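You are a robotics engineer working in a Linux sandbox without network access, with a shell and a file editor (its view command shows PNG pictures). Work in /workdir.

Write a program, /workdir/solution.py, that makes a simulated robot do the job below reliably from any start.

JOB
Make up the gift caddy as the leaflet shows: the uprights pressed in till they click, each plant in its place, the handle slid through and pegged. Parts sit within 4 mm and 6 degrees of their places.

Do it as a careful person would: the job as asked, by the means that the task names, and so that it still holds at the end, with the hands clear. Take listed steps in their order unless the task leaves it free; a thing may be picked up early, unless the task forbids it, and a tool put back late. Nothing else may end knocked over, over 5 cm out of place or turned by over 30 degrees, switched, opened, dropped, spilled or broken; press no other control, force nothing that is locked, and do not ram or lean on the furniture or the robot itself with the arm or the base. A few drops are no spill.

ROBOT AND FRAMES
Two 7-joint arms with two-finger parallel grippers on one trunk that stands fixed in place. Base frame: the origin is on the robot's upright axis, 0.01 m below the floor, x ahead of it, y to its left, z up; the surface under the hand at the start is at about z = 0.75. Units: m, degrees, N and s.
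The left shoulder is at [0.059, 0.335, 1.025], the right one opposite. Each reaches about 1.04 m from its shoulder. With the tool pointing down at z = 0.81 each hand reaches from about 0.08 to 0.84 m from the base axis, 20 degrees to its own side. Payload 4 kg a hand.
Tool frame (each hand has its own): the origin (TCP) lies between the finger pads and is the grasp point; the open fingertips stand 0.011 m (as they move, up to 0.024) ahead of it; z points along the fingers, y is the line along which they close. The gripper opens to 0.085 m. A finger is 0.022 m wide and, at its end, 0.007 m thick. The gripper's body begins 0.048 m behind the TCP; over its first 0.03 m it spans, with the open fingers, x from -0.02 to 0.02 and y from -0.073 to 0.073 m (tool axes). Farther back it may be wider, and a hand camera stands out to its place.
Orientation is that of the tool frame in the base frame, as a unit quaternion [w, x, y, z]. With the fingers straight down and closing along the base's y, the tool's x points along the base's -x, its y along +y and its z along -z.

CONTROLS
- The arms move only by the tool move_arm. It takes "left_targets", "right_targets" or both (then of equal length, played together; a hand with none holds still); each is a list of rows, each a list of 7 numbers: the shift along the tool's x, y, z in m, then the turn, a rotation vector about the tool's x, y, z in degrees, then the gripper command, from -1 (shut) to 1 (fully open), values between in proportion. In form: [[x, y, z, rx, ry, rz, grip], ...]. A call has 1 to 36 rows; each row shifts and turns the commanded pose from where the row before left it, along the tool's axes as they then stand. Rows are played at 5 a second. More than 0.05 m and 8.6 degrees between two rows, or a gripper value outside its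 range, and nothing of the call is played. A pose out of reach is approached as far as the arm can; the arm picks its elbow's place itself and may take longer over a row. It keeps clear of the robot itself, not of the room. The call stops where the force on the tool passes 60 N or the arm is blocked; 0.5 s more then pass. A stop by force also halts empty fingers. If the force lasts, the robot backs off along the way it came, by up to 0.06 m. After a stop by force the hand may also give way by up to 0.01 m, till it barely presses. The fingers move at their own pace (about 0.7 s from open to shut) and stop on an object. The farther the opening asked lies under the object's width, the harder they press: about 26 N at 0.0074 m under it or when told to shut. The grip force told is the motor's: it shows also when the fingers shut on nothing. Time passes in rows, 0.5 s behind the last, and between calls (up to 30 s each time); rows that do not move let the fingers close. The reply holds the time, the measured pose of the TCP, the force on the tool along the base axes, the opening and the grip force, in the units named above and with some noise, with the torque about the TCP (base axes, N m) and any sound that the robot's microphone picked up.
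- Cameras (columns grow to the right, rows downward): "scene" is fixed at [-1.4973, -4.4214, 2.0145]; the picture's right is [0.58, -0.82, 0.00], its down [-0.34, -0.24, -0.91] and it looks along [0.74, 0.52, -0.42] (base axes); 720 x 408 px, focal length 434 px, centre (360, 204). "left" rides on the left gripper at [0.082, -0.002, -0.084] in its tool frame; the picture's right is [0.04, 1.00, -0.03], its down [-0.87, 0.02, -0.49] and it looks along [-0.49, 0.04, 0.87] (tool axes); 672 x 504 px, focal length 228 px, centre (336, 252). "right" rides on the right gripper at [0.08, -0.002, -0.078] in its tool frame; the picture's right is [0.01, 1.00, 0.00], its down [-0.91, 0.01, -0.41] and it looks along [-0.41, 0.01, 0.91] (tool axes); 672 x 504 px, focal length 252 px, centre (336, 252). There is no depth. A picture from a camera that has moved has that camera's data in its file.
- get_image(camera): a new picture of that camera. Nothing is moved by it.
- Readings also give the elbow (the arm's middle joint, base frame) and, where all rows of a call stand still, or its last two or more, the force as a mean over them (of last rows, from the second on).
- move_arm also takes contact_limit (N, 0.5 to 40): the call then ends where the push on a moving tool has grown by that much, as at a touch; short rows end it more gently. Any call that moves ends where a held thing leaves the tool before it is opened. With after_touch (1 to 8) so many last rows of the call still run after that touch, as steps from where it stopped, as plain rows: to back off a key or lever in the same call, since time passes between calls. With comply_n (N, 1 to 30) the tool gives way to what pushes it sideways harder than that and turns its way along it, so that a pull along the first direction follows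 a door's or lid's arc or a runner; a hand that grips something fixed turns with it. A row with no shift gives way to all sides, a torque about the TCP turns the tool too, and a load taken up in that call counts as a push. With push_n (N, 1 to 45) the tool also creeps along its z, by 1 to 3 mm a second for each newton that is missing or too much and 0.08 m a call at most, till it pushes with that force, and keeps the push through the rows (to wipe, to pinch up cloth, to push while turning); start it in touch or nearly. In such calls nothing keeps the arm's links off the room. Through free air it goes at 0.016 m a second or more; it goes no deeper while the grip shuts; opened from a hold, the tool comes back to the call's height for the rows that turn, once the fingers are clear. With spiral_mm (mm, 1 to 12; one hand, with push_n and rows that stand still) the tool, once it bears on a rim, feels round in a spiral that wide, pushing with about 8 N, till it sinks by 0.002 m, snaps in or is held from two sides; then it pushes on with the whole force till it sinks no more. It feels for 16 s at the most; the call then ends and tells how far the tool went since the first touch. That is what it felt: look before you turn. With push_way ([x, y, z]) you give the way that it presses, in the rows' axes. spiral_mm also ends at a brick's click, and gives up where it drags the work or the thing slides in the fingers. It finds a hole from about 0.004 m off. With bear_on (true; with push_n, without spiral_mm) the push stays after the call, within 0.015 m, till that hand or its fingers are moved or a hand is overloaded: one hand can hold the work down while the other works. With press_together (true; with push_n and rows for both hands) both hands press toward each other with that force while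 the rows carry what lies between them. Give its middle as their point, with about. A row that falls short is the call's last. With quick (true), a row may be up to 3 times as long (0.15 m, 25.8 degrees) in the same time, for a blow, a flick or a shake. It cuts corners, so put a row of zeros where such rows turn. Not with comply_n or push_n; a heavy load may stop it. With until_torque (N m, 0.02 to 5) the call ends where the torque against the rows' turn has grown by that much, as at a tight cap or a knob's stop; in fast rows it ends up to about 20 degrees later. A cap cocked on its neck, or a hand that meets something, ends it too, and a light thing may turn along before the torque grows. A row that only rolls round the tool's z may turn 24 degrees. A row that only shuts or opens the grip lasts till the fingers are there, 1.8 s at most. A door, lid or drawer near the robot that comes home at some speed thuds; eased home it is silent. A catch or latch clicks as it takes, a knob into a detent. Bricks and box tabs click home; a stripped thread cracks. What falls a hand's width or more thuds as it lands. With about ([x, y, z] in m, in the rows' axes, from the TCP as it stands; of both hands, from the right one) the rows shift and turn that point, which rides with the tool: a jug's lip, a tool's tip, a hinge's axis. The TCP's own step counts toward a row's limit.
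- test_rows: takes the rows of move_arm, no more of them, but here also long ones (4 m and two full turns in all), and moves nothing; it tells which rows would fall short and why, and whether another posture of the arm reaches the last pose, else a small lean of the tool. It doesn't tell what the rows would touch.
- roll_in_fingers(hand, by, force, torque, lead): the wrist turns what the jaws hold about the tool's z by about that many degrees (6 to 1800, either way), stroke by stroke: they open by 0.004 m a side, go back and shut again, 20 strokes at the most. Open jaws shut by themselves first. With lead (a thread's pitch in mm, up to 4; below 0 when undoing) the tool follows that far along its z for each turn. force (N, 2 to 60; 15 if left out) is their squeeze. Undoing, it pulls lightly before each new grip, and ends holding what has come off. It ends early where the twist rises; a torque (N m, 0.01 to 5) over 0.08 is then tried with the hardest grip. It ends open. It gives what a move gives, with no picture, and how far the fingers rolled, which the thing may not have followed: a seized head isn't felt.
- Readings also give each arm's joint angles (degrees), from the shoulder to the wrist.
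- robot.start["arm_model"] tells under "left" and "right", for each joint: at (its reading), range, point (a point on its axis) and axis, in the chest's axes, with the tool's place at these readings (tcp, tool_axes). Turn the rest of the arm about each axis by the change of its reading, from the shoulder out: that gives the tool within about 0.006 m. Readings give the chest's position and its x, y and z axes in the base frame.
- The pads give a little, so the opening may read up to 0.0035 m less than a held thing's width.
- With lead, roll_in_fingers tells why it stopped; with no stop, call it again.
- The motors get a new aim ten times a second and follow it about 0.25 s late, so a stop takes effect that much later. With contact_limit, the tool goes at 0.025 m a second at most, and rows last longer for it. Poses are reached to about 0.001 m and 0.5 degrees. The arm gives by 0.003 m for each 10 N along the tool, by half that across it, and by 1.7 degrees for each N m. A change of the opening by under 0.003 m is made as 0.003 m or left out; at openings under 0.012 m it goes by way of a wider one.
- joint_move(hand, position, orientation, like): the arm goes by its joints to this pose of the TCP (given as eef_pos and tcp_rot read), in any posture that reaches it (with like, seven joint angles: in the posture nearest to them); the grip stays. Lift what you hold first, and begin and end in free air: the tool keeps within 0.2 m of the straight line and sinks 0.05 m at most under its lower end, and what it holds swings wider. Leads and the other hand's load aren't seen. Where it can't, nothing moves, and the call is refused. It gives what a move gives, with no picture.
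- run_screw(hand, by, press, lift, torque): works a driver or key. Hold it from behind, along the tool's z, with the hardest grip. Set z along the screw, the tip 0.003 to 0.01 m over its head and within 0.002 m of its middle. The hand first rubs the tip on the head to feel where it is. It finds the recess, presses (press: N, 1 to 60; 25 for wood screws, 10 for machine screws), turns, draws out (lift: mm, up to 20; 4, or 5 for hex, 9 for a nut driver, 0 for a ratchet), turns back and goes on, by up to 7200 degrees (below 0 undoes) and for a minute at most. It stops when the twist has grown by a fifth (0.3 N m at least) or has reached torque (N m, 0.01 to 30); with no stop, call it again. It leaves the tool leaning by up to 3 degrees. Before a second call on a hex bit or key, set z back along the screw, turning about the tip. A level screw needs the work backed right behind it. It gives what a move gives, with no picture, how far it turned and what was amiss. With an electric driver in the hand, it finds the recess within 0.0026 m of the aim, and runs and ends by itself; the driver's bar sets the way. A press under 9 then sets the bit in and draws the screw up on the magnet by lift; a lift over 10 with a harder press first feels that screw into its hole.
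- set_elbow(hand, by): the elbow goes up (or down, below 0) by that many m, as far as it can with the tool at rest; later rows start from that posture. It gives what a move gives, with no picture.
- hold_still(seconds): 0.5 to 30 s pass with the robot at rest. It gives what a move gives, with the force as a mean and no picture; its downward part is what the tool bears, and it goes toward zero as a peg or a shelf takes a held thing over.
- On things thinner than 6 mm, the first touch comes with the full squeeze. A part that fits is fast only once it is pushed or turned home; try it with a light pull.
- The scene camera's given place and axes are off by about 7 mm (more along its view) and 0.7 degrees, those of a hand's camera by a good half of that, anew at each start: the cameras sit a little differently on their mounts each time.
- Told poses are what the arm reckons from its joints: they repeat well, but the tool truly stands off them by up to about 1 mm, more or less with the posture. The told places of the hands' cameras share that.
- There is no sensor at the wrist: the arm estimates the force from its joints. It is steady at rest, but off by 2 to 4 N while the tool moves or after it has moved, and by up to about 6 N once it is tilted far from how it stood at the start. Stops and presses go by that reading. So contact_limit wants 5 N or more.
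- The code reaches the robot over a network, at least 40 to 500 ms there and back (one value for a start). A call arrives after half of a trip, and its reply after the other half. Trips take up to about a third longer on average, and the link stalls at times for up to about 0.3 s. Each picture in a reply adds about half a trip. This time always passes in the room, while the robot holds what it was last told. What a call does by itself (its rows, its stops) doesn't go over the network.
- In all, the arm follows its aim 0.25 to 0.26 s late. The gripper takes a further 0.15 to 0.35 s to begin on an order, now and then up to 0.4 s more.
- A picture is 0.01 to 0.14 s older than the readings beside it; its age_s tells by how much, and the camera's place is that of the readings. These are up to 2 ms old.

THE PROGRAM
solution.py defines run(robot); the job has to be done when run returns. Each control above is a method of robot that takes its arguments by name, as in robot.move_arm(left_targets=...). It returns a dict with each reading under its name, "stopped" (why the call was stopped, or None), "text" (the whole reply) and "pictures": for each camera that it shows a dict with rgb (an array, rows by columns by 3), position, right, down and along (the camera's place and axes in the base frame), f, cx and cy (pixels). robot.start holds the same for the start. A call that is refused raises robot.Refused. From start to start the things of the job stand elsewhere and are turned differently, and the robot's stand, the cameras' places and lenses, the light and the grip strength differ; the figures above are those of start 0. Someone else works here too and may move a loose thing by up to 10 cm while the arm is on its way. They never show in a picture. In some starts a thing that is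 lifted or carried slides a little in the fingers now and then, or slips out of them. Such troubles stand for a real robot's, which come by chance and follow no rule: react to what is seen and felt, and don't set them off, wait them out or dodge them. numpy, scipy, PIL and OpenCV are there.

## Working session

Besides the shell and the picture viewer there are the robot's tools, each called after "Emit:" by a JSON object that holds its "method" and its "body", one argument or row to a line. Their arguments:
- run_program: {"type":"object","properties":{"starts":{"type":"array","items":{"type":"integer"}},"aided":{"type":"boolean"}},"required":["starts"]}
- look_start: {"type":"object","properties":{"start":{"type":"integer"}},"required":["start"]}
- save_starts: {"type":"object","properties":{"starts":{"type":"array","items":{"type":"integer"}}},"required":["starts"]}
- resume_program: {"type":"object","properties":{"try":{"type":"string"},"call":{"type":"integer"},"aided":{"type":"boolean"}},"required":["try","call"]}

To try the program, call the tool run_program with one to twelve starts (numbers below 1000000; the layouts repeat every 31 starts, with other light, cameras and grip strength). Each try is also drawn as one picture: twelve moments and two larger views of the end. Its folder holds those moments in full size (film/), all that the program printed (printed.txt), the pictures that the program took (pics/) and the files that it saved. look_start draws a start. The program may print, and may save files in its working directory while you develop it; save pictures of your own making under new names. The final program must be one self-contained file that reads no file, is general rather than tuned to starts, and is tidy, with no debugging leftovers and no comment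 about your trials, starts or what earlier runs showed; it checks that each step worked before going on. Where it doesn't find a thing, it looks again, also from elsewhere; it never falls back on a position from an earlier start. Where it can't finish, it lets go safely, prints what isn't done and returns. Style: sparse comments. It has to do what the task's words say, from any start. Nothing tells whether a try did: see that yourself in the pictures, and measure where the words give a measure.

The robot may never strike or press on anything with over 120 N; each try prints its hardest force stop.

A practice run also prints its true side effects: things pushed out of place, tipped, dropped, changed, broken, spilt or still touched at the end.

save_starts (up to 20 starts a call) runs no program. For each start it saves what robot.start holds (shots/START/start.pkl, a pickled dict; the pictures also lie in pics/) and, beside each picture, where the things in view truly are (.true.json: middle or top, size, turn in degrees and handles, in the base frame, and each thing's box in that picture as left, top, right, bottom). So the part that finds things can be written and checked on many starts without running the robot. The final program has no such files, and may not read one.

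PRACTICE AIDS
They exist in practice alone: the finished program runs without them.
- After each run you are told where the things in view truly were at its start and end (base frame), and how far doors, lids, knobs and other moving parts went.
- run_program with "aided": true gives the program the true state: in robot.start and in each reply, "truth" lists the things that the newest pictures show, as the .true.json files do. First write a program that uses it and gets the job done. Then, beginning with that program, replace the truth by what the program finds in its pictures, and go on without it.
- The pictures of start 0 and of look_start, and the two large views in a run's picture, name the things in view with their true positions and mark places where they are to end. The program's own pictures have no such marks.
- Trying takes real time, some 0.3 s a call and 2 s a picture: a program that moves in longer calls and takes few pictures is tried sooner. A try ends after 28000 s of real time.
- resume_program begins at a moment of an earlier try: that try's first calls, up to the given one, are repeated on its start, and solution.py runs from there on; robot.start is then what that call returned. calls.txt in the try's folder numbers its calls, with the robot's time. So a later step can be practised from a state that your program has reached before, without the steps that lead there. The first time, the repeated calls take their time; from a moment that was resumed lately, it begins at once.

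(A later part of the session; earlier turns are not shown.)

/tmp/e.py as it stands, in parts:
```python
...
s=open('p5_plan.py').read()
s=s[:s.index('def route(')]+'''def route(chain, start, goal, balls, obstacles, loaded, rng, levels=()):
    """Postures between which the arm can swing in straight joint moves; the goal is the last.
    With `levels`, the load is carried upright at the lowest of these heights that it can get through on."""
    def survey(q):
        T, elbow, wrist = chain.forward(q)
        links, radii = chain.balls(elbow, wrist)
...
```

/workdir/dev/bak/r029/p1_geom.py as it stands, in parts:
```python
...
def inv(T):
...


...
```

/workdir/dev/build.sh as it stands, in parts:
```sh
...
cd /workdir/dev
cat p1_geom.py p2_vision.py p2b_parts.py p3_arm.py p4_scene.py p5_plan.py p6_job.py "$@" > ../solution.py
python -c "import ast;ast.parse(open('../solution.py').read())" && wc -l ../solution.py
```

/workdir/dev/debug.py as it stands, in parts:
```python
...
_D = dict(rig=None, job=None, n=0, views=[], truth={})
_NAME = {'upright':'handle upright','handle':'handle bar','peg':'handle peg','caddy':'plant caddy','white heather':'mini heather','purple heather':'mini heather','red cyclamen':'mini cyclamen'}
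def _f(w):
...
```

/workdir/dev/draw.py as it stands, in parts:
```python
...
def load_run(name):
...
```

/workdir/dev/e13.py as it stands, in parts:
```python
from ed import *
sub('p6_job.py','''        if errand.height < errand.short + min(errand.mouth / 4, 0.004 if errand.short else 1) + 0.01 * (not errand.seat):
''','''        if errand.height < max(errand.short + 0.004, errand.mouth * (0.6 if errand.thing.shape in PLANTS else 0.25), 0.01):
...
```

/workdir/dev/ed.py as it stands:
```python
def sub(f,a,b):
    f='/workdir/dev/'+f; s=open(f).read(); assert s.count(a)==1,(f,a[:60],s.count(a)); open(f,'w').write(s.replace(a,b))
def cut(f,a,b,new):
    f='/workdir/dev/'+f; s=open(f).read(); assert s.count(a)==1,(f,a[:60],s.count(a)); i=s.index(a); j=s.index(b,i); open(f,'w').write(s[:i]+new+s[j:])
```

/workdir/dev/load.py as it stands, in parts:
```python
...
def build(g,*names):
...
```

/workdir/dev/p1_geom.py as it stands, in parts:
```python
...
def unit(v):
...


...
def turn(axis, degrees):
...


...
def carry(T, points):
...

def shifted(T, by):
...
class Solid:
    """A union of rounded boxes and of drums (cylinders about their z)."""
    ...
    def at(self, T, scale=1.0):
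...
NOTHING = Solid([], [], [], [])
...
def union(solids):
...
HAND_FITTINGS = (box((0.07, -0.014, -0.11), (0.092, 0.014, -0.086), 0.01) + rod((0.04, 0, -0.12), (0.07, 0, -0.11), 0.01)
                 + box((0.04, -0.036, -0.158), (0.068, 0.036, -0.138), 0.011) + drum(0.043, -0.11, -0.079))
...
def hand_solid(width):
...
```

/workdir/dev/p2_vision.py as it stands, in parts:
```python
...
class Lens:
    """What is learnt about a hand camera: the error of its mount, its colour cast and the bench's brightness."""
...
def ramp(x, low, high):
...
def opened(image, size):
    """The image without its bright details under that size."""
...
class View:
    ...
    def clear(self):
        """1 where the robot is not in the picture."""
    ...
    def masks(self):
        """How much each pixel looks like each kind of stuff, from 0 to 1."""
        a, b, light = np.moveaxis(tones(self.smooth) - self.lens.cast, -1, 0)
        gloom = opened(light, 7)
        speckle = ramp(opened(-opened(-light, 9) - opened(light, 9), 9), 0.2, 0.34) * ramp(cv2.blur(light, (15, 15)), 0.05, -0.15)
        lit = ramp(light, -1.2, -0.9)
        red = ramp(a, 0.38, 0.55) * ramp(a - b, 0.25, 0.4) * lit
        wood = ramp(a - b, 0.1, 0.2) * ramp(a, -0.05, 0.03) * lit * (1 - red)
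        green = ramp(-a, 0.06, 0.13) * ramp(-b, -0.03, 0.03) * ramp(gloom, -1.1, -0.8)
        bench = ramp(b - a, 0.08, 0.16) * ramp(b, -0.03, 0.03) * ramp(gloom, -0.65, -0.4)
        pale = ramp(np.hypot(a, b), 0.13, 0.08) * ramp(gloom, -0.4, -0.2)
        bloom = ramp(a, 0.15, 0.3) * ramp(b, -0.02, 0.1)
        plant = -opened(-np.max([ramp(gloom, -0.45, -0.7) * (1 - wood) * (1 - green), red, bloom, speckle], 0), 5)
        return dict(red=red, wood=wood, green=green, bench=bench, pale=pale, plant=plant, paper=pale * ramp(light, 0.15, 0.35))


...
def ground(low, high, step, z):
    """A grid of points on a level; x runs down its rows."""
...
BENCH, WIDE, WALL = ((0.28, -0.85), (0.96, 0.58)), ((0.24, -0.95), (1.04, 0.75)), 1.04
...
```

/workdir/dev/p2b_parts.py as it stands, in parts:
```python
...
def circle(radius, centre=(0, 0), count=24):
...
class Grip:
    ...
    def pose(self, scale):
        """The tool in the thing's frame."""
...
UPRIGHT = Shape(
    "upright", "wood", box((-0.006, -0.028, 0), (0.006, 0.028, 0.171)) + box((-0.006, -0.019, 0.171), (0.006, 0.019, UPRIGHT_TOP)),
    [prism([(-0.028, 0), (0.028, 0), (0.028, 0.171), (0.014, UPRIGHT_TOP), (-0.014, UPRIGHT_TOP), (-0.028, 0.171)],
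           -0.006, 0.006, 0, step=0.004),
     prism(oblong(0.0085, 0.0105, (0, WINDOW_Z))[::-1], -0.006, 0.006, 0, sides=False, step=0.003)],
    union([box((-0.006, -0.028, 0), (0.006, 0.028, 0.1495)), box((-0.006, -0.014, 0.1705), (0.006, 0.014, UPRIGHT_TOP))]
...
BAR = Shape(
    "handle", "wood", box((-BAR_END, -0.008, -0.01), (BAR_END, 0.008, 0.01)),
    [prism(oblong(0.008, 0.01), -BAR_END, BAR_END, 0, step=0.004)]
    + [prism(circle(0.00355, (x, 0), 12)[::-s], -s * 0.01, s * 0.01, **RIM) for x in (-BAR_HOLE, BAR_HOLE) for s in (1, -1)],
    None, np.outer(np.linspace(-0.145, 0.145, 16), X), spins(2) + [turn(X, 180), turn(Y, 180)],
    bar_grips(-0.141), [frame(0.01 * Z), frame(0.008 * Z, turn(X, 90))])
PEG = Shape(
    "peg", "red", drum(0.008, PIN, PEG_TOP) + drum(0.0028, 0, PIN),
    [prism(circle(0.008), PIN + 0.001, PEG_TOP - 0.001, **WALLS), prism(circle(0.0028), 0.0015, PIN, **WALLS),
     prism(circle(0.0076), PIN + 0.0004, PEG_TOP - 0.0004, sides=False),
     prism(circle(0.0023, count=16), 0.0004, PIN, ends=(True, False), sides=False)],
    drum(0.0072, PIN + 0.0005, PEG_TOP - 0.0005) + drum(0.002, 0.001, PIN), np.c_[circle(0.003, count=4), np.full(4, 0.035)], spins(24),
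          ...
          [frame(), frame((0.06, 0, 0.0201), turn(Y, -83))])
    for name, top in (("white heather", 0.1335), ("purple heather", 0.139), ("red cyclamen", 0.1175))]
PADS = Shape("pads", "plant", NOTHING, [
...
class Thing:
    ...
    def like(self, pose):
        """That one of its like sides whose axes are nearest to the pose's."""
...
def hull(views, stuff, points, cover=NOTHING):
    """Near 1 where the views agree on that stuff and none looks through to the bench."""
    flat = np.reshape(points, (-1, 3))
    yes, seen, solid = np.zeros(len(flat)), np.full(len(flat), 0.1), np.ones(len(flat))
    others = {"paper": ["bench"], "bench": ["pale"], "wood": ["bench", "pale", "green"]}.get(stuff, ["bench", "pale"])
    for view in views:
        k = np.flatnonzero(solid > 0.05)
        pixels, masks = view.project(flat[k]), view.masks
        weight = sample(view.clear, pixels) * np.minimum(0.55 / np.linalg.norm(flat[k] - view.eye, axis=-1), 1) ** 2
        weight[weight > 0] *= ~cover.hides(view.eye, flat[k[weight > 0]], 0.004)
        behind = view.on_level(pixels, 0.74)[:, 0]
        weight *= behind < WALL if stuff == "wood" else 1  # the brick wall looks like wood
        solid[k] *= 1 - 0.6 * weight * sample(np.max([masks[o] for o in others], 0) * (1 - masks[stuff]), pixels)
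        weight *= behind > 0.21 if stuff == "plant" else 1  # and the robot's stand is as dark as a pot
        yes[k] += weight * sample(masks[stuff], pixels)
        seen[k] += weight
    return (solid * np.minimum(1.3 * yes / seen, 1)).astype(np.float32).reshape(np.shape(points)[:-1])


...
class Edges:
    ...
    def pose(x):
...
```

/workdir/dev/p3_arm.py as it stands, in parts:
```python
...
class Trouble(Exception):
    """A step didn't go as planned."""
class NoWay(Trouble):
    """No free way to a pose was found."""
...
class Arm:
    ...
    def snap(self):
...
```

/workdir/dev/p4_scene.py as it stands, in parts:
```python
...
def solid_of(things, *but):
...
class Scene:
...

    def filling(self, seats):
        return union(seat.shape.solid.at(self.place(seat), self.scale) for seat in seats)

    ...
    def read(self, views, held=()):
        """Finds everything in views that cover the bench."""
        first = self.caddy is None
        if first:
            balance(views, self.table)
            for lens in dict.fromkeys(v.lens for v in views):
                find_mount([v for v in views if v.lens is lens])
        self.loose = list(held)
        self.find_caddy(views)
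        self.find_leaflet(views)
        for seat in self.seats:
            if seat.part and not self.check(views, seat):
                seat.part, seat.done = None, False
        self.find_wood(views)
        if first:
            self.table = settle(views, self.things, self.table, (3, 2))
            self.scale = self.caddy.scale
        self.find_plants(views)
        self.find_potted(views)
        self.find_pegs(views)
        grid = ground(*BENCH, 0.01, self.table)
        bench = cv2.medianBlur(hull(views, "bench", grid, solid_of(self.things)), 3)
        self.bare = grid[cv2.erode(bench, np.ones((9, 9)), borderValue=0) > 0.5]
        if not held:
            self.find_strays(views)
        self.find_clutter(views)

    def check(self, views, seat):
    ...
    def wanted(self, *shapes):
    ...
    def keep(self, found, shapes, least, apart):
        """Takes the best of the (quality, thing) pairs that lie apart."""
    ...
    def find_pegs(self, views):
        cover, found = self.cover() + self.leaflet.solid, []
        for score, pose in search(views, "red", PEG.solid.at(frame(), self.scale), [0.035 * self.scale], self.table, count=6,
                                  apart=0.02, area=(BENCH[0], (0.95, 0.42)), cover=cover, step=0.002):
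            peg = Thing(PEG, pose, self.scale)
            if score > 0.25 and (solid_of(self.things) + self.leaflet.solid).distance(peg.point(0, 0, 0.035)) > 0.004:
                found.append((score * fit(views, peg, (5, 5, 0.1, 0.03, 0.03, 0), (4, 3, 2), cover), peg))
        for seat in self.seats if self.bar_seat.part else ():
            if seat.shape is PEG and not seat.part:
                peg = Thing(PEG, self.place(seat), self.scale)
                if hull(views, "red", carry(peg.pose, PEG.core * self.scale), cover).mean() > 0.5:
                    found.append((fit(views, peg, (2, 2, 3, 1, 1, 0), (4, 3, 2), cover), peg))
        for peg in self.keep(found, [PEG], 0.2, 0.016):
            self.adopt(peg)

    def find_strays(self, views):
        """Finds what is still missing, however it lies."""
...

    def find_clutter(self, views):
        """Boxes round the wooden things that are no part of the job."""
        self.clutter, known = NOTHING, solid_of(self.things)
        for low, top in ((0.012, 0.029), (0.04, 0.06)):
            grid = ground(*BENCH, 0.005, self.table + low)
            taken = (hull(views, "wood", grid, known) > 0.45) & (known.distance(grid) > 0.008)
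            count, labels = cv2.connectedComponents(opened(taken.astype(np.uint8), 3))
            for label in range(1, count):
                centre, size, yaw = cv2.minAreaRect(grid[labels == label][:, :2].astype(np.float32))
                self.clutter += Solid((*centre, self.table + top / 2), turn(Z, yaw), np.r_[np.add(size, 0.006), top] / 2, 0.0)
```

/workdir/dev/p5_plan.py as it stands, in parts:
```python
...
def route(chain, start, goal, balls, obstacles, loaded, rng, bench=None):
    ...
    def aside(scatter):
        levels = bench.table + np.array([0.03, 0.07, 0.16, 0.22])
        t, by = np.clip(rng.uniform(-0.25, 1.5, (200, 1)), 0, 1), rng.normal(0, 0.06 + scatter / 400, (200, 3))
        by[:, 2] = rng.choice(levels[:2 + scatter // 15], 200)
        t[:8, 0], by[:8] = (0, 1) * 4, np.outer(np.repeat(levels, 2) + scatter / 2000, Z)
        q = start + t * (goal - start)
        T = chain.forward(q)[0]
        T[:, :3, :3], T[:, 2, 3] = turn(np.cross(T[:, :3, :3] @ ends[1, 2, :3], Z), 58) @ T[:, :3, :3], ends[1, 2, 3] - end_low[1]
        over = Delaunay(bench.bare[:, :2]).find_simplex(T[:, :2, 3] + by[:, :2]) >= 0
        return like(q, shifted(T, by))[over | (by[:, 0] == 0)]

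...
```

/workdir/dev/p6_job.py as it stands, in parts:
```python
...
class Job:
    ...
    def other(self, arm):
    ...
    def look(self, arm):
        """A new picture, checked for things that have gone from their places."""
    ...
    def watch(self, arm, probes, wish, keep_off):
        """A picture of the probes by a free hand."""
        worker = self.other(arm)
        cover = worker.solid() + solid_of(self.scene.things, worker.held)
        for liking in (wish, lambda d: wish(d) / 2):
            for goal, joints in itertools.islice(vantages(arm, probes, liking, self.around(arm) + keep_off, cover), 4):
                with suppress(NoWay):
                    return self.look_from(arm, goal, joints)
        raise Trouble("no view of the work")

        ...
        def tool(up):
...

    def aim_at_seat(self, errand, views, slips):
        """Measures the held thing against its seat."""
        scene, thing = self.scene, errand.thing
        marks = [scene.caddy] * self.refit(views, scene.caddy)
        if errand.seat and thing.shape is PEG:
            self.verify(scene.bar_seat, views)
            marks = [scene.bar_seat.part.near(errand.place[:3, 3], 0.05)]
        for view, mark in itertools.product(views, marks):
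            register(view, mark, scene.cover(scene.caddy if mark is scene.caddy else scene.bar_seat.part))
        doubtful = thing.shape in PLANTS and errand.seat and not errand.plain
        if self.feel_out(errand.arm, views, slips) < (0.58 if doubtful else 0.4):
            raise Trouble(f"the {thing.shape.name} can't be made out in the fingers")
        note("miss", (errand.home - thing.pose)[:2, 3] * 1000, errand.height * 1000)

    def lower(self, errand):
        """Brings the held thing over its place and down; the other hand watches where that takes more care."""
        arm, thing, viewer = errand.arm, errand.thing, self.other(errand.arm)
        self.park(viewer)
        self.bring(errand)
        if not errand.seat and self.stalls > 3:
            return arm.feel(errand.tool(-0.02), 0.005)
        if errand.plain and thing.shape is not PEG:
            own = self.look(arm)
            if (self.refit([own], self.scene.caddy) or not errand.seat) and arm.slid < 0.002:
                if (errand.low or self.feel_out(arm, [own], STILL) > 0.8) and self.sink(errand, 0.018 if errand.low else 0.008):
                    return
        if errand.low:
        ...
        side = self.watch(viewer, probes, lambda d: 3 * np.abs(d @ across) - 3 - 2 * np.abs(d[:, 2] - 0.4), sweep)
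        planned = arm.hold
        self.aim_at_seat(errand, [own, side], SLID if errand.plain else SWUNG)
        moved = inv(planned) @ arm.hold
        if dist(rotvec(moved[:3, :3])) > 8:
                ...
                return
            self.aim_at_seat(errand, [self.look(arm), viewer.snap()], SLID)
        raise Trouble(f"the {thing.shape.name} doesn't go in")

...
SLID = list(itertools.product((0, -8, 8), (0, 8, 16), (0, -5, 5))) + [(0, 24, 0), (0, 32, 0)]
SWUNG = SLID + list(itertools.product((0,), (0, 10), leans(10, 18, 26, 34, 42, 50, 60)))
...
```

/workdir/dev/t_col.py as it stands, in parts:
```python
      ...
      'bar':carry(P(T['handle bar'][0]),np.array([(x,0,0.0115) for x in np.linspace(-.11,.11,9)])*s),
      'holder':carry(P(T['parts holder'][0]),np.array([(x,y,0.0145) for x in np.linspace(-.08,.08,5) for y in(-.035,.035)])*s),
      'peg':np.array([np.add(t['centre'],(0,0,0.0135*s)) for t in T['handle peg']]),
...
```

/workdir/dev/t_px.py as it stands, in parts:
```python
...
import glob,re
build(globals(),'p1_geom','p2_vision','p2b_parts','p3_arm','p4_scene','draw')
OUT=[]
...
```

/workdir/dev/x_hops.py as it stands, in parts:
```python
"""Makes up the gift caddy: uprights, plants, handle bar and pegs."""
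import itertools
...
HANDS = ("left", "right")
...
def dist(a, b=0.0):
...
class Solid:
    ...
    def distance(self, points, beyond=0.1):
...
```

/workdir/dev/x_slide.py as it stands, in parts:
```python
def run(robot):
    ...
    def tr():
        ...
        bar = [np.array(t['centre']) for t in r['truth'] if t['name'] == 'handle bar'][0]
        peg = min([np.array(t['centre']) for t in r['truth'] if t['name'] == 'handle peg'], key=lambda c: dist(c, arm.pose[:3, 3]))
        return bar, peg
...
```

View /tmp/m.png

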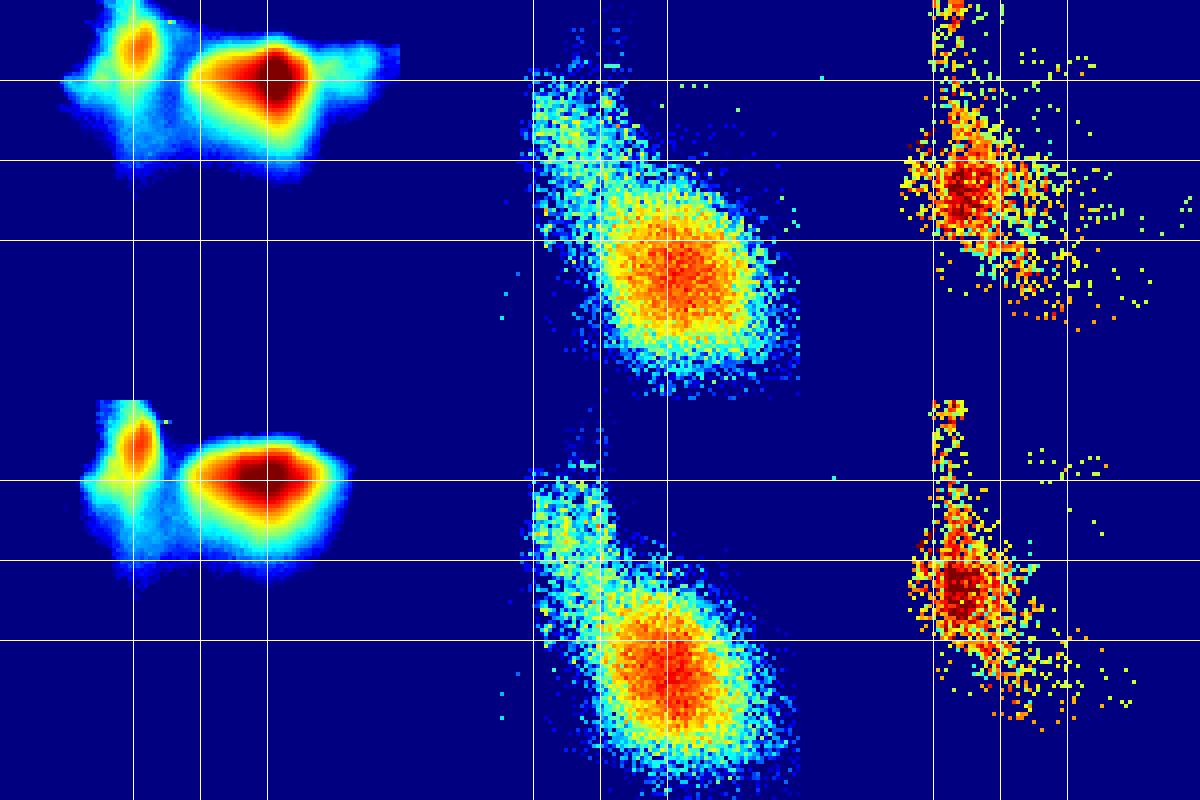

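```bash
cd /workdir/dev; python - <<'E'
from ed import *
sub('p2_vision.py','''        lit = ramp(light, -1.2, -0.9)
''','''        murk = gloom + 1.3 * (np.clip(b - a, 0.04, 0.3) - 0.28)  # shadows on the bench stay blue, pots are grey
        lit = ramp(light, -1.2, -0.9)
''')
sub('p2_vision.py','ramp(gloom, -0.65, -0.4)','ramp(murk, -0.65, -0.4)')
sub('p2_vision.py','ramp(gloom, -0.45, -0.7)','ramp(murk, -0.45, -0.7)')
E
cat > t_all.py <<'E'
from load import *
import glob,re,time
build(globals(),'p1_geom','p2_vision','p2b_parts','p3_arm','p4_scene','draw')
Q=[]
def note(*w):
    if w[0] is True and w[1]=='found': Q.append((w[2][0],w[3].round(1)))
NAME={'upright':'handle upright','handle':'handle bar','peg':'handle peg','caddy':'plant caddy','white heather':'mini heather','purple heather':'mini heather','red cyclamen':'mini cyclamen'}
mode=sys.argv[2]
for f in sorted(sum((glob.glob('/workdir/runs/%s*/log.txt'%a) for a in sys.argv[3:]),[]))[int(sys.argv[1])::2]:
    run=f.split('/')[3]; L=open(f).read().splitlines()
    ns=sorted({int(l.split()[0]) for l in L if ' stray ' in l})[:3] if mode=='stray' else [0]
    if not ns: continue
    R=load_run(run); K=sorted(R)
    for n in ns:
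        i=K.index(n) if n else 12; V=[R[k] for k in K[i-12:i+1]]; S=V[-1].scene; t0=time.time(); Q.clear()
        if not n:
            Ls={h:Lens() for h in HANDS}
            for v in V: v.lens=Ls[v.d['hand']]
        TR=[t for v in V for t in v.d['truth'] if 'centre' in t]
        try: S.read(V)
        except Trouble as e: print(run,n,e); continue
        E=[(min([dist(u['centre'],t.middle) for u in TR if u['name']==NAME[t.shape.name]]+[9])*1000,t) for t in S.things]
        H=[u for u in TR if u['name']=='parts holder']
        print(run,n,'missing',S.wanted(UPRIGHT,BAR,PEG,*PLANTS),'kinds',[S.wanted(p) for p in PLANTS],'worst %.0f'%max(e for e,t in E),[(t.shape.name[:3],round(e)) for e,t in E if t.pose[2,2]<.95 and t.shape is not BAR],*[(k,q[0] if n else q[:7]) for k,q in (Q[-1:] if n else [x for x in Q if x[0]!='w'])],'clutter',len(S.clutter.radius),[round(float(S.clutter.distance(np.array(h['centre'])))*1000) for h in H[:1]],'t%.0f'%(time.time()-t0),flush=True)
        for v in V: [v.__dict__.pop(k,0) for k in ('masks','smooth','clear')]
    del R
E
cat > two.sh <<'E'
#!/bin/bash
export OMP_NUM_THREADS=1 OPENBLAS_NUM_THREADS=1
cd /workdir/dev; s=$1; shift; python $s 0 "$@" > /tmp/a0 2>&1 & python $s 1 "$@" > /tmp/a1 2>&1; wait; cat /tmp/a0 /tmp/a1 | sed 's/np.float64//g; s/array//g'
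E
chmod +x two.sh; ./two.sh t_all.py stray 033 034 041
```

```text
Still running in the background as job /tmp/bash_jobs.1000/d6e72ef794a2 (pid 4728).
```

```bash
cd /workdir; for f in runs/0{29,33,34,41}_start*/log.txt; do grep -m1 "found red" $f | sed 's/.*\[//; s/\]//' | awk '{print $2, $3}'; done | sort -n | head -8 | tr '\n' ';'; echo; for f in runs/0{29,33,34,41}_start*/log.txt; do grep -m1 "found plant" $f | sed 's/.*\[//; s/\]//' | awk '{print $6, $7}'; done | sort -n | head -8 | tr '\n' ';'; echo;  grep -B8 -A3 "TROUBLE the handle" runs/041_start71/log.txt | cut -c1-150 | grep -v "check\| off"; grep -B12 "TROUBLE the peg" runs/041_start65/log.txt | cut -c1-150; grep -B8 "TROUBLE drawing" runs/041_start79/log.txt | cut -c1-150
```

```text
5.5 ;5.6 ;5.8 ;5.9 ;6.0 ;6.1 ;6.2 ;6.2 ;
5.4 ;5.4 ;5.7 ;5.7 ;5.8 ;5.8 ;6.0 ;6.1 ;
417 730 poise [0.1 -0.1 0.1]
418 732 feel False -0.4422 [1.0 0.6 -0.2]
418 732 down 15.46
423 738 refit caddy q0.83 d [1.1 0.0 0.1] [-0.0 -0.0 0.2] err [0.6 0.2 -1.1] tilt 0
423 738 PLAN left handle [489.9 -134.2] w16 lean -12 short 0 worth 5.3 seat [0.0 0.0 165.5]
429 752 refit handle q1.00 d [-0.2 0.3 -0.3] [0.0 0.0 -0.0] err [-0.3 1.1 -0.7] tilt 0
432 755 bare handle 0.9951 0.6369
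432 755 TROUBLE the handle is gone from its place
--
477 841 found wood [9.2 7.4 5.5 5.4]
477 841 found red [7.2 6.8]
477 841 PLAN left handle [536.1 -78.3] w16 lean 12 short 0 worth 5.5 seat [0.0 0.0 165.5]
480 864 refit handle q1.00 d [-0.4 0.2 0.0] [-0.0 -0.0 -0.0] err [-0.3 0.9 -0.0] tilt 0
483 867 refit handle q1.00 d [-0.1 0.1 -0.2] [-0.0 -0.0 -0.0] err [-0.4 1.0 -0.2] tilt 0
485 870 feel False -0.1652 [-2.5 0.5 -1.5]
486 872 grip 16.8 16.94 35.7
488 875  * move_arm stopped in row 4 (left hand): the held thing left the tool; the commanded pose is now the  thud [(0.0, 19.6)]
489 876 TROUBLE the handle slipped out of the fingers
824 1744 in hand peg q0.89 d [0.2 0.0 -0.4] [-0.3 -0.1 0.0] err [-0.2 0.4 -1.3] tilt 1
824 1744 miss [0.8 0.1] 39.73
828 1750 poise [0.2 1.0 0.2]
829 1753 feel False 4.3 [-1.4 1.0 5.3]
829 1753 down 0.2654
832 1757 travel no free way
837 1778 watch left [-398.6 -5.1 34.1]
837 1778 refit caddy q0.61 d [2.0 0.3 0.9] [-0.0 0.0 -0.4] err [1.3 0.7 -0.4] tilt 0
837 1778 check handle q0.96 d [0.8 13.2 0.2] [0.2 0.7 -0.2] err [4.0 14.2 -0.1] tilt 0
837 1778 off [-11.7 2.5 -0.6]
837 1778 refit caddy q0.64 d [-0.2 0.2 0.3] [0.0 0.0 -0.1] err [1.1 0.9 -0.2] tilt 0
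837 1778 check peg q0.35 d [-0.0 0.6 -1.9] [-0.2 0.0 -0.0] err [4.8 14.8 -1.7] tilt 0
837 1778 TROUBLE the peg isn't in its seat
300 481 down 30.46
308 495 watch right [25.0 -166.2 64.6]
308 495 refit caddy q0.59 d [0.1 1.6 -0.3] [-0.0 -0.0 0.4] err [-1.1 1.4 -0.4] tilt 0
308 495 in hand white heather q0.82 d [3.4 -7.7 2.3] [-4.9 -2.0 0.9] err [0.5 -0.3 1.4] tilt 6
308 495 miss [-3.0 9.2] 153.2
313 502 poise [-0.5 0.3 -0.1]
314 505 feel True 5.358 [-1.0 1.9 1.1]
314 505 down 1.418
317 514 TROUBLE drawing back: left hand out of reach, approached as far as the arm can: row 6 (row 6: joint 4, 6 at its end (1 is at the shoulder); sh
```

```bash
cat /tmp/bash_jobs.1000/d6e72ef794a2/stdout | cut -c1-170; cd /workdir; awk '$1>=828 && $1<=965' runs/041_start65/log.txt | grep -v "check .*heather\|check red\|check upright" | cut -c1-130 | tail -32
```

```text
033_start38 451 missing 0 kinds [0, 0, 0] worst 1 [('whi', 1)] ('p', (8.2)) clutter 2 [-13] t46
033_start38 525 missing 0 kinds [0, 0, 0] worst 1 [('whi', 1)] ('p', (9.3)) clutter 2 [-13] t44
033_start38 569 missing 0 kinds [0, 0, 0] worst 1 [('whi', 1)] ('p', (9.6)) clutter 2 [-13] t39
033_start66 297 missing 1 kinds [0, 1, 0] worst 2 [] ('p', (3.5)) clutter 6 [25] t43
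033_start66 507 missing 0 kinds [0, 0, 0] worst 473 [('whi', 473)] ('p', (4.6)) clutter 10 [3] t49
033_start66 570 missing 1 kinds [1, 0, 0] worst 1 [] ('p', (4.1)) clutter 8 [4] t45
041_start41 329 missing 0 kinds [0, 0, 0] worst 2 [('red', 1)] ('p', (8.1)) clutter 4 [-13] t38
041_start41 439 missing 0 kinds [0, 0, 0] worst 2 [('red', 1)] ('p', (8.8)) clutter 4 [-13] t37
041_start41 506 missing 0 kinds [0, 0, 0] worst 2 [('red', 2)] ('p', (8.3)) clutter 8 [-13] t35
041_start65 406 missing 0 kinds [0, 0, 0] worst 2 [('red', 1)] ('p', (7.3)) clutter 17 [5] t35
041_start65 473 missing 0 kinds [0, 0, 0] worst 36 [('red', 36)] ('p', (4.6)) clutter 10 [8] t45
041_start65 604 missing 0 kinds [0, 0, 0] worst 4 [('red', 4)] ('p', (5.1)) clutter 16 [5] t49
041_start69 442 missing 0 kinds [0, 0, 0] worst 3 [('red', 3)] ('p', (7.6)) clutter 5 [-13] t44
041_start69 555 missing 0 kinds [0, 0, 0] worst 3 [('red', 1)] ('p', (8.2)) clutter 10 [1] t43
041_start69 616 missing 0 kinds [0, 0, 0] worst 3 [('red', 2)] ('p', (7.5)) clutter 9 [1] t44
041_start78 459 missing 0 kinds [0, 0, 0] worst 3 [('peg', 2)] ('r', (8.1)) clutter 4 [-13] t36
041_start78 584 missing 0 kinds [0, 0, 0] worst 3 [('peg', 2)] ('r', (9.0)) clutter 4 [-13] t31
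041_start78 630 missing 0 kinds [0, 0, 0] worst 3 [('peg', 2)] ('r', (8.5)) clutter 4 [-13] t29
033_start37 272 missing 0 kinds [0, 0, 0] worst 4 [('whi', 4)] ('p', (8.0)) clutter 6 [-13] t49
033_start37 483 missing 0 kinds [0, 0, 0] worst 2 [('whi', 2)] ('p', (7.7)) clutter 5 [-13] t44
033_start45 180 missing 0 kinds [0, 0, 0] worst 2 [('red', 1), ('whi', 1)] ('p', (8.7)) clutter 2 [55] t46
034_start44 241 missing 0 kinds [0, 0, 0] worst 4 [('pur', 2)] ('p', (8.9)) clutter 7 [-13] t51
034_start44 343 missing 0 kinds [0, 0, 0] worst 3 [('pur', 2)] ('p', (8.5)) clutter 6 [-13] t50
034_start44 456 missing 0 kinds [0, 0, 0] worst 3 [] ('r', (6.6)) clutter 6 [-13] t15
034_start46 207 missing 0 kinds [0, 0, 0] worst 2 [] ('p', (6.9)) clutter 4 [-13] t46
034_start62 172 missing 0 kinds [0, 0, 0] worst 8 [('upr', 8)] ('w', (6.6)) clutter 7 [-13] t46
034_start62 228 missing 0 kinds [0, 0, 0] worst 2 [('upr', 1)] ('w', (7.9)) clutter 6 [-13] t42
891 1913 grip 15.6 16.82 25.9
901 1931 watch left [-145.9 84.5 64.4]
901 1931 refit caddy q0.72 d [0.1 0.3 0.7] [-0.0 -0.0 -0.1] err [-0.6 0.8 0.5] tilt 0
901 1931 refit caddy q0.75 d [-0.1 -0.0 0.3] [0.0 -0.0 -0.0] err [-0.7 0.8 0.7] tilt 0
901 1931 check handle q0.78 d [-0.2 0.7 0.1] [0.1 -0.0 0.2] err [-0.2 1.5 1.2] tilt 0
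901 1931 off [1.0 0.7 -0.5]
901 1931 in hand peg q0.82 d [0.2 0.9 0.7] [-1.5 0.4 0.0] err [-0.4 1.1 0.7] tilt 1
901 1931 miss [0.1 0.4] 59.69
906 1936 refit caddy q0.78 d [0.1 0.1 -0.2] [0.0 -0.0 -0.1] err [-0.5 0.9 0.6] tilt 0
906 1936 refit caddy q0.82 d [0.0 -0.0 -0.0] [0.0 -0.0 0.0] err [-0.5 0.9 0.5] tilt 0
906 1936 check handle q0.83 d [-0.1 -0.0 0.2] [0.0 0.0 0.0] err [-0.1 1.6 1.1] tilt 0
906 1936 off [1.1 0.6 -0.3]
906 1936 in hand peg q0.77 d [-0.1 0.6 -0.1] [0.7 -0.3 0.0] err [-0.5 1.3 0.7] tilt 2
906 1936 miss [-0.1 -0.8] 39.83
910 1942 poise [-0.2 0.0 0.2]
911 1945 feel False 3.943 [-1.2 -0.2 5.6]
911 1945 down -0.0835
918 1960 watch right [-126.7 -28.3 50.2]
918 1960 refit caddy q0.80 d [-1.3 -0.7 -0.1] [0.0 0.0 0.1] err [-1.8 0.2 0.4] tilt 0
918 1960 refit caddy q0.80 d [0.1 0.0 -0.1] [0.0 0.0 -0.0] err [-1.7 0.2 0.3] tilt 0
918 1960 check peg q0.68 d [1.3 -0.6 -1.3] [-0.4 0.0 -0.0] err [-0.0 -0.3 -0.6] tilt 0
918 1960 off [0.6 1.4 -1.3]
962 2050 off [0.2 -0.1 0.5]
962 2050 off [-0.4 0.1 0.4]
962 2050 askew red cyclamen 0.9122 0.6805
962 2050 check handle q0.85 d [0.3 -0.5 -0.6] [-0.1 -0.0 -0.0] err [0.1 0.7 0.1] tilt 0
962 2050 off [1.6 1.0 -0.9]
962 2050 check peg q0.75 d [0.6 -0.1 -0.7] [0.1 -0.2 -0.0] err [0.3 0.4 -1.2] tilt 0
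962 2050 off [0.1 0.6 -1.5]
962 2050 check peg q0.84 d [0.2 0.1 -0.5] [0.1 -0.6 -0.0] err [0.0 0.1 -1.4] tilt 0
962 2050 off [-0.1 0.2 -1.6]
964 2074 END cpu 375.8 11111111111
```

```bash
cd /workdir/dev; cat > t_cl.py <<'E'
from load import *
import glob
build(globals(),'p1_geom','p2_vision','p2b_parts','p3_arm','p4_scene','draw')
for run in sys.argv[2:][int(sys.argv[1])::2]:
    R=load_run(run); K=sorted(R); V=[R[k] for k in K[:13]]; S=R[K[13]].scene; known=solid_of(S.things)
    grid=ground(*BENCH,.005,S.table+0.018)
    for v in V: v.masks['other']=1-v.masks['bench']; v.masks['pale']=v.masks['pale']*0
    o=hull(V,'other',grid,known)
    for v in V: del v.masks
    S.find_clutter(V)
    im=np.dstack([o,o*(known.distance(grid)>.008),o*(S.clutter.distance(grid)>0)*(known.distance(grid)>.008)])
    cv2.imwrite('/tmp/cl_%s.png'%run,(im[::-1,::-1,::-1]*255).astype(np.uint8))
E
rm -f /tmp/cl_*; ./two.sh t_cl.py $(cd ../runs; ls -d 041_* 033_start{66,45,48,50,64,67,34,40}); python - <<'E'
import glob,cv2,numpy as np
F=sorted(glob.glob('/tmp/cl_*')); I=[cv2.putText(cv2.resize(cv2.imread(f),None,fx=1.4,fy=1.4),f[8:-4],(5,15),0,.5,(255,0,0)) for f in F]
cv2.imwrite('/tmp/m.png',np.vstack([np.hstack(I[k:k+4]) for k in range(0,20,4)]))
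E
```

```text
(no output)
```

View /tmp/m.png

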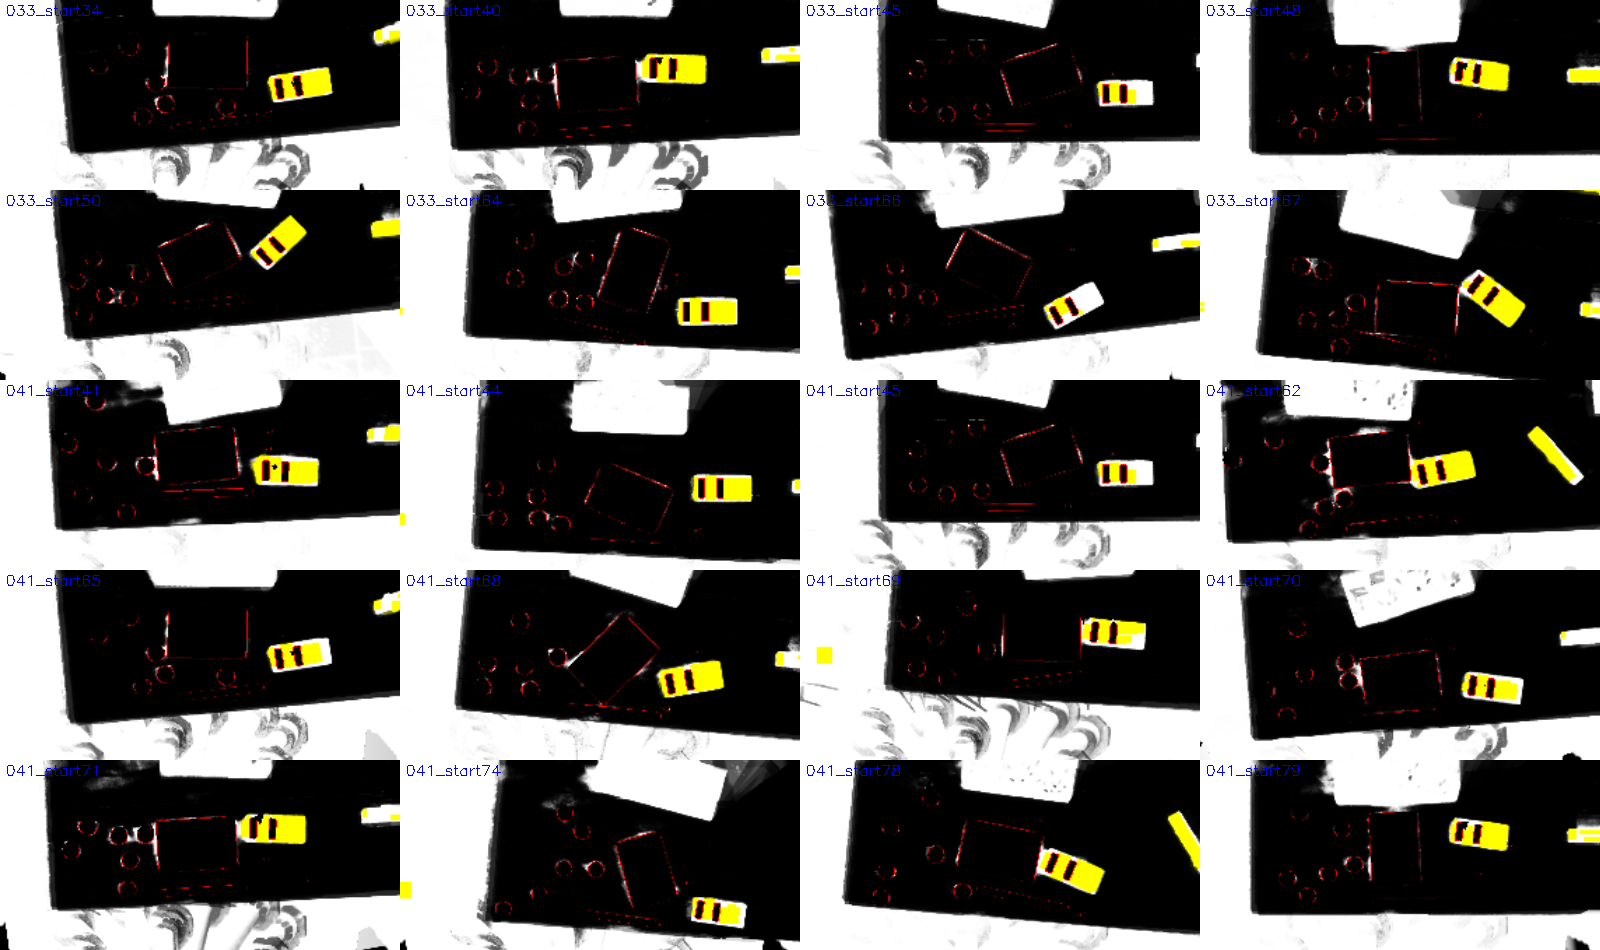

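```bash
cd /workdir/dev; python - <<'E'
from ed import *
s=open('p4_scene.py').read(); i=s.index('    def find_clutter'); open('p4_scene.py','w').write(s[:i]+'''    def find_clutter(self, views):
        """Boxes round what else is on the bench; the broad one is the uprights' flat holder."""
        grid, uprights = ground(*BENCH, 0.005, self.table + 0.018), [t for t in self.loose if t.shape is UPRIGHT and t.pose[2, 2] > 0.9]
        taken = (hull(views, "other", grid, solid_of(self.things)) > 0.5) | (solid_of(uprights).distance(grid) < 0.006)
        behind, beside, _ = np.moveaxis(carry(inv(self.leaflet.pose), grid), -1, 0)
        taken &= (solid_of(self.things, *uprights).distance(grid) > 0.008) & ((behind < -0.01) | (np.abs(beside) > 0.27)) & self.over_bench(grid)
        count, labels = cv2.connectedComponents(opened(taken.astype(np.uint8), 5))
        self.clutter = NOTHING
        for label in range(1, count):
            centre, size, yaw = cv2.minAreaRect(grid[labels == label][:, :2].astype(np.float32))
            top = 0.029 if min(size) > 0.07 else 0.05
            if max(size) > 0.045:
                self.clutter += Solid((*centre, self.table + top / 2), turn(Z, yaw), np.r_[np.add(size, 0.002), top] / 2, 0.0)
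''')
sub('p4_scene.py','''        if not held:
            self.find_strays(views)
        self.find_clutter(views)
''','''        if not held:
            self.find_strays(views)
            self.find_clutter(views)
''')
sub('p4_scene.py','''    def filling(self''','''    def over_bench(self, points):
        return Delaunay(self.bare[:, :2]).find_simplex(points[..., :2]) >= 0

    def filling(self''')
sub('p5_plan.py','''        over = Delaunay(bench.bare[:, :2]).find_simplex(T[:, :2, 3] + by[:, :2]) >= 0
        return like(q, shifted(T, by))[over | (by[:, 0] == 0)]''','''        return like(q, shifted(T, by))[bench.over_bench(T[:, :3, 3] + by) | (by[:, 0] == 0)]''')
sub('p4_scene.py','self.keep(found, [PEG], 0.2, 0.016)','self.keep(found, [PEG], 0.35, 0.016)')
sub('p2b_parts.py','{"paper": ["bench"], "bench"','{"paper": ["bench"], "other": ["bench"], "bench"')
sub('p2_vision.py','bench=bench, pale=pale,','bench=bench, other=1 - bench, pale=pale,')

sub('p6_job.py','raise Trouble("no view of the work")','raise NoWay("no view of the work")')
cut('p6_job.py','''        own = self.look(arm)
        ring = np.c_''','''        moved = inv(planned)''','''        planned = arm.hold
        self.aim_at_seat(errand, self.views_of_load(errand), SLID if errand.plain else SWUNG)
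''')
sub('p6_job.py','''            self.aim_at_seat(errand, [self.look(arm), viewer.snap()], SLID)
''','''            self.aim_at_seat(errand, self.views_of_load(errand), SLID)
''')
sub('p6_job.py','''    def aim_at_seat(self''','''    def views_of_load(self, errand):
        """Pictures of the held thing by both hands; a plant hides its pot from above, so that takes two from the side."""
        arm, thing, viewer = errand.arm, errand.thing, self.other(errand.arm)
        ring, across = np.c_[circle(1, count=4), np.zeros(4)], arm.pose[:3, 1]
        probes = np.r_[carry(thing.pose, ring * min(0.02, thing.shape.size[0] / 2) + 0.01 * Z),
                       carry(errand.place, ring * 0.008 + (errand.mouth + 0.005) * Z)[:4 * (thing.shape not in PLANTS)]]
        sweep = union((hand_solid(0.06) + HAND_FITTINGS).at(errand.tool(up)) for up in (0, errand.lift / 2))
        views = [self.look(arm), self.watch(viewer, probes, lambda d: 3 * np.abs(d @ across) - 3 - 2 * np.abs(d[:, 2] - 0.4), sweep)]
        first = unit(views[1].eye - probes.mean(0))
        if thing.shape in PLANTS:
            with suppress(NoWay):
                views.append(self.watch(viewer, probes, lambda d: -4 * (d @ first) ** 2 - 2 * np.abs(d[:, 2] - 0.2), sweep))
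        return views

    def aim_at_seat(self''')
E
sed -n 1,278p p1_geom.py | grep -n "def \|^class \|^[A-Z_]* =" | cut -c1-170; sed -n '/^def tool_down/,/^def /p;/^def fingertip/,/^class /p' p1_geom.py
```

```text
15:HANDS = ("left", "right")
16:SIDE = {"left": 1, "right": -1}
17:OTHER = {"left": "right", "right": "left"}
19:OPEN = 0.085
24:def unit(v):
29:def dist(a, b=0.0):
33:def turn(axis, degrees):
37:def rotvec(R):
41:def frame(p=(0, 0, 0), R=np.eye(3)):
47:def carry(T, points):
51:def shifted(T, by):
55:def heading(v):
59:def level(degrees):
63:def angle(a, b):
67:def swing(a, b):
73:def tool_down(yaw, pitch=0.0):
77:class Solid:
80:    def __init__(self, centre, axes, half, radius, drum=None):
85:    def __add__(self, other):
88:    def at(self, T, scale=1.0):
91:    def each(self):
94:    def distance(self, points, beyond=0.1):
107:    def hides(self, eye, points, pad=0.0):
121:    def balls(self, step=0.012):
135:NOTHING = Solid([], [], [], [])
138:def box(low, high, radius=0.0):
143:def rod(a, b, radius):
147:def drum(radius, low, high):
151:def union(solids):
157:def fingertip(width):
162:def fingers(mm):
168:        def link(a, b, half_x, half_y):
179:HAND_BODY = rod((0, 0, -0.122), (0, 0, -0.27), 0.039)
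180:HAND_FITTINGS = (box((0.07, -0.014, -0.11), (0.092, 0.014, -0.086), 0.01) + rod((0.04, 0, -0.12), (0.07, 0, -0.11), 0.01)
185:def hand_balls(mm, step=0.012):
189:def hand_solid(width):
194:JOINT_LOW = np.array([-175, -126, -175, 12, -175, -117, -175.0])
195:JOINT_HIGH = np.array([175, 126, 175, 145, 175, 117, 175.0])
196:FLANGE = np.diag([-1.0, -1.0, 1.0])
199:def zyz(a, b, c):
206:def zyz_angles(R, branch):
212:class Chain:
216:    def __init__(self, side, shoulder):
219:    def forward(self, q):
231:    def inverse(self, T, style):
249:    def ease(self, q):
255:    def styles(self, ways):
263:    def balls(self, elbow, wrist):
270:def blend(A, B, step=0.04, degrees=7.0):
def tool_down(yaw, pitch=0.0):
    return turn(Z, yaw) @ turn(Y, -pitch) @ np.diag([-1.0, 1.0, -1.0])


class Solid:
    """A union of rounded boxes and of drums (cylinders about their z)."""

    def __init__(self, centre, axes, half, radius, drum=None):
        self.centre, self.axes = np.reshape(centre, (-1, 3)), np.reshape(axes, (-1, 3, 3))
        self.half, self.radius = np.reshape(half, (-1, 3)), np.reshape(radius, -1)
        self.drum = np.zeros(len(self.radius), bool) if drum is None else np.reshape(drum, -1)

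    def __add__(self, other):
        return Solid(*(np.concatenate([a, b]) for a, b in zip(vars(self).values(), vars(other).values())))

    def at(self, T, scale=1.0):
        return Solid(carry(T, self.centre * scale), T[:3, :3] @ self.axes, self.half * scale, self.radius * scale, self.drum)

    def each(self):
        return zip(*vars(self).values())

    def distance(self, points, beyond=0.1):
        flat = np.reshape(points, (-1, 3))
        best = np.full(len(flat), beyond)
        for c, R, h, r, drum in self.each():
            span = np.abs(R) @ h + r + beyond
            near = np.flatnonzero(np.abs(flat[:, 2] - c[2]) < span[2])
            near = near[(np.abs(flat[near, 0] - c[0]) < span[0]) & (np.abs(flat[near, 1] - c[1]) < span[1])]
            q = np.abs((flat[near] - c) @ R)
            q = np.c_[np.hypot(q[:, 0], q[:, 1]), q[:, 2]] - h[1:] if drum else q - h
            d = np.sqrt((np.maximum(q, 0) ** 2).sum(1)) + np.minimum(q.max(1, initial=-1), 0) - r
            best[near] = np.minimum(best[near], d)
        return best.reshape(np.shape(points)[:-1])

    def hides(self, eye, points, pad=0.0):
        rays = np.reshape(points, (-1, 3)) - eye
        hidden = np.zeros(len(rays), bool)
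        for c, R, h, r, drum in self.each() if len(rays) else ():
            o, d = (eye - c) @ R, rays @ R + 1e-12
            a, b = (-h - r - pad - o) / d, (h + r + pad - o) / d
            enter, leave = np.minimum(a, b).max(1), np.maximum(a, b).min(1)
            hit = (enter < leave) & (enter > 0) & (enter < 1)
            if drum or not h[:2].any():
                t = np.clip(-(d[:, :2] @ o[:2]) / (d[:, :2] ** 2).sum(1), enter, np.minimum(leave, 1))
                hit &= np.linalg.norm(o[:2] + t[:, None] * d[:, :2], axis=1) < h[0] + r + pad
            hidden |= hit
        return hidden.reshape(np.shape(points)[:-1])

    def balls(self, step=0.012):
        """Points along the edges, each with its part's radius."""
        points, radii = [], []
        for c, R, h, r, drum in self.each():
            ticks = [np.linspace(-e, e, int(np.ceil(2 * e / max(step, 0.6 * r))) + 1) for e in h]
            grid = np.array(list(itertools.product(*ticks)))
            grid = grid[(np.abs(grid) >= h - 1e-9).sum(1) >= 2]
            if drum:
                grid[:, :2] = unit(grid[:, :2]) * h[0]
            points.append(grid @ R.T + c)
            radii.append(np.full(len(grid), r))
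        return np.concatenate(points), np.concatenate(radii)


NOTHING = Solid([], [], [], [])


def box(low, high, radius=0.0):
def fingertip(width):
    return float(np.interp(width, [0, 0.03, 0.05, 0.064, 0.075, 0.085], [0.024, 0.0235, 0.021, 0.018, 0.015, 0.011]))


@lru_cache(None)
def fingers(mm):
    w, tip = mm / 2000, fingertip(mm / 1000)
    joint = np.array([np.interp(mm, [0, 30, 64, 85], v) for v in
                      ([0.054, 0.058, 0.062, 0.064], [-0.062, -0.070, -0.082, -0.090])])
    parts = [box((-0.02, -0.031, -0.095), (0.02, 0.031, -0.048))]
    for s in (1, -1):
        def link(a, b, half_x, half_y):
            a, b = np.array([0, s * a[0], a[1]]), np.array([0, s * b[0], b[1]])
            z = unit(b - a)
            return Solid((a + b) / 2, np.c_[X, np.cross(z, X), z], (half_x, half_y, dist(a, b) / 2 + 0.006), 0.0)
        parts += [box((-0.011, s * w, tip - 0.006), (0.011, s * (w + 0.0075), tip)),
                  box((-0.011, s * w, tip - 0.04), (0.011, s * (w + 0.012), tip - 0.006)),
                  link((w + 0.024, tip - 0.049), joint, 0.0135, 0.007),
                  link((w + 0.009, tip - 0.044), (0.0127, -0.083), 0.0195, 0.006)]
    return union(parts)


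HAND_BODY = rod((0, 0, -0.122), (0, 0, -0.27), 0.039)
HAND_FITTINGS = (box((0.07, -0.014, -0.11), (0.092, 0.014, -0.086), 0.01) + rod((0.04, 0, -0.12), (0.07, 0, -0.11), 0.01)
                 + box((0.04, -0.036, -0.158), (0.068, 0.036, -0.138), 0.011) + drum(0.043, -0.11, -0.079))


@lru_cache(None)
def hand_balls(mm, step=0.012):
    return (fingers(mm) + HAND_BODY + HAND_FITTINGS + rod((0, 0, -0.3), (0, 0, -0.32), 0.056)).balls(step)


def hand_solid(width):
    return fingers(round(width * 1000)) + HAND_BODY


UPPER_ARM, FOREARM, WRIST_TO_TCP = 0.420, 0.3135, 0.3095
JOINT_LOW = np.array([-175, -126, -175, 12, -175, -117, -175.0])
JOINT_HIGH = np.array([175, 126, 175, 145, 175, 117, 175.0])
FLANGE = np.diag([-1.0, -1.0, 1.0])


def zyz(a, b, c):
    angles = np.radians(np.broadcast_arrays(a, b, c))
    (ca, cb, cc), (sa, sb, sc) = np.cos(angles), np.sin(angles)
    return np.stack([ca * cb * cc - sa * sc, -ca * cb * sc - sa * cc, ca * sb, sa * cb * cc + ca * sc, ca * cc - sa * cb * sc, sa * sb,
                     -sb * cc, sb * sc, cb], -1).reshape(ca.shape + (3, 3))


def zyz_angles(R, branch):
    a = np.arctan2(branch * R[..., 1, 2], branch * R[..., 0, 2])
    c = np.arctan2(branch * R[..., 2, 1], -branch * R[..., 2, 0])
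    return np.degrees(a), branch * np.degrees(np.arccos(np.clip(R[..., 2, 2], -1, 1))), np.degrees(c)


class Chain:
```

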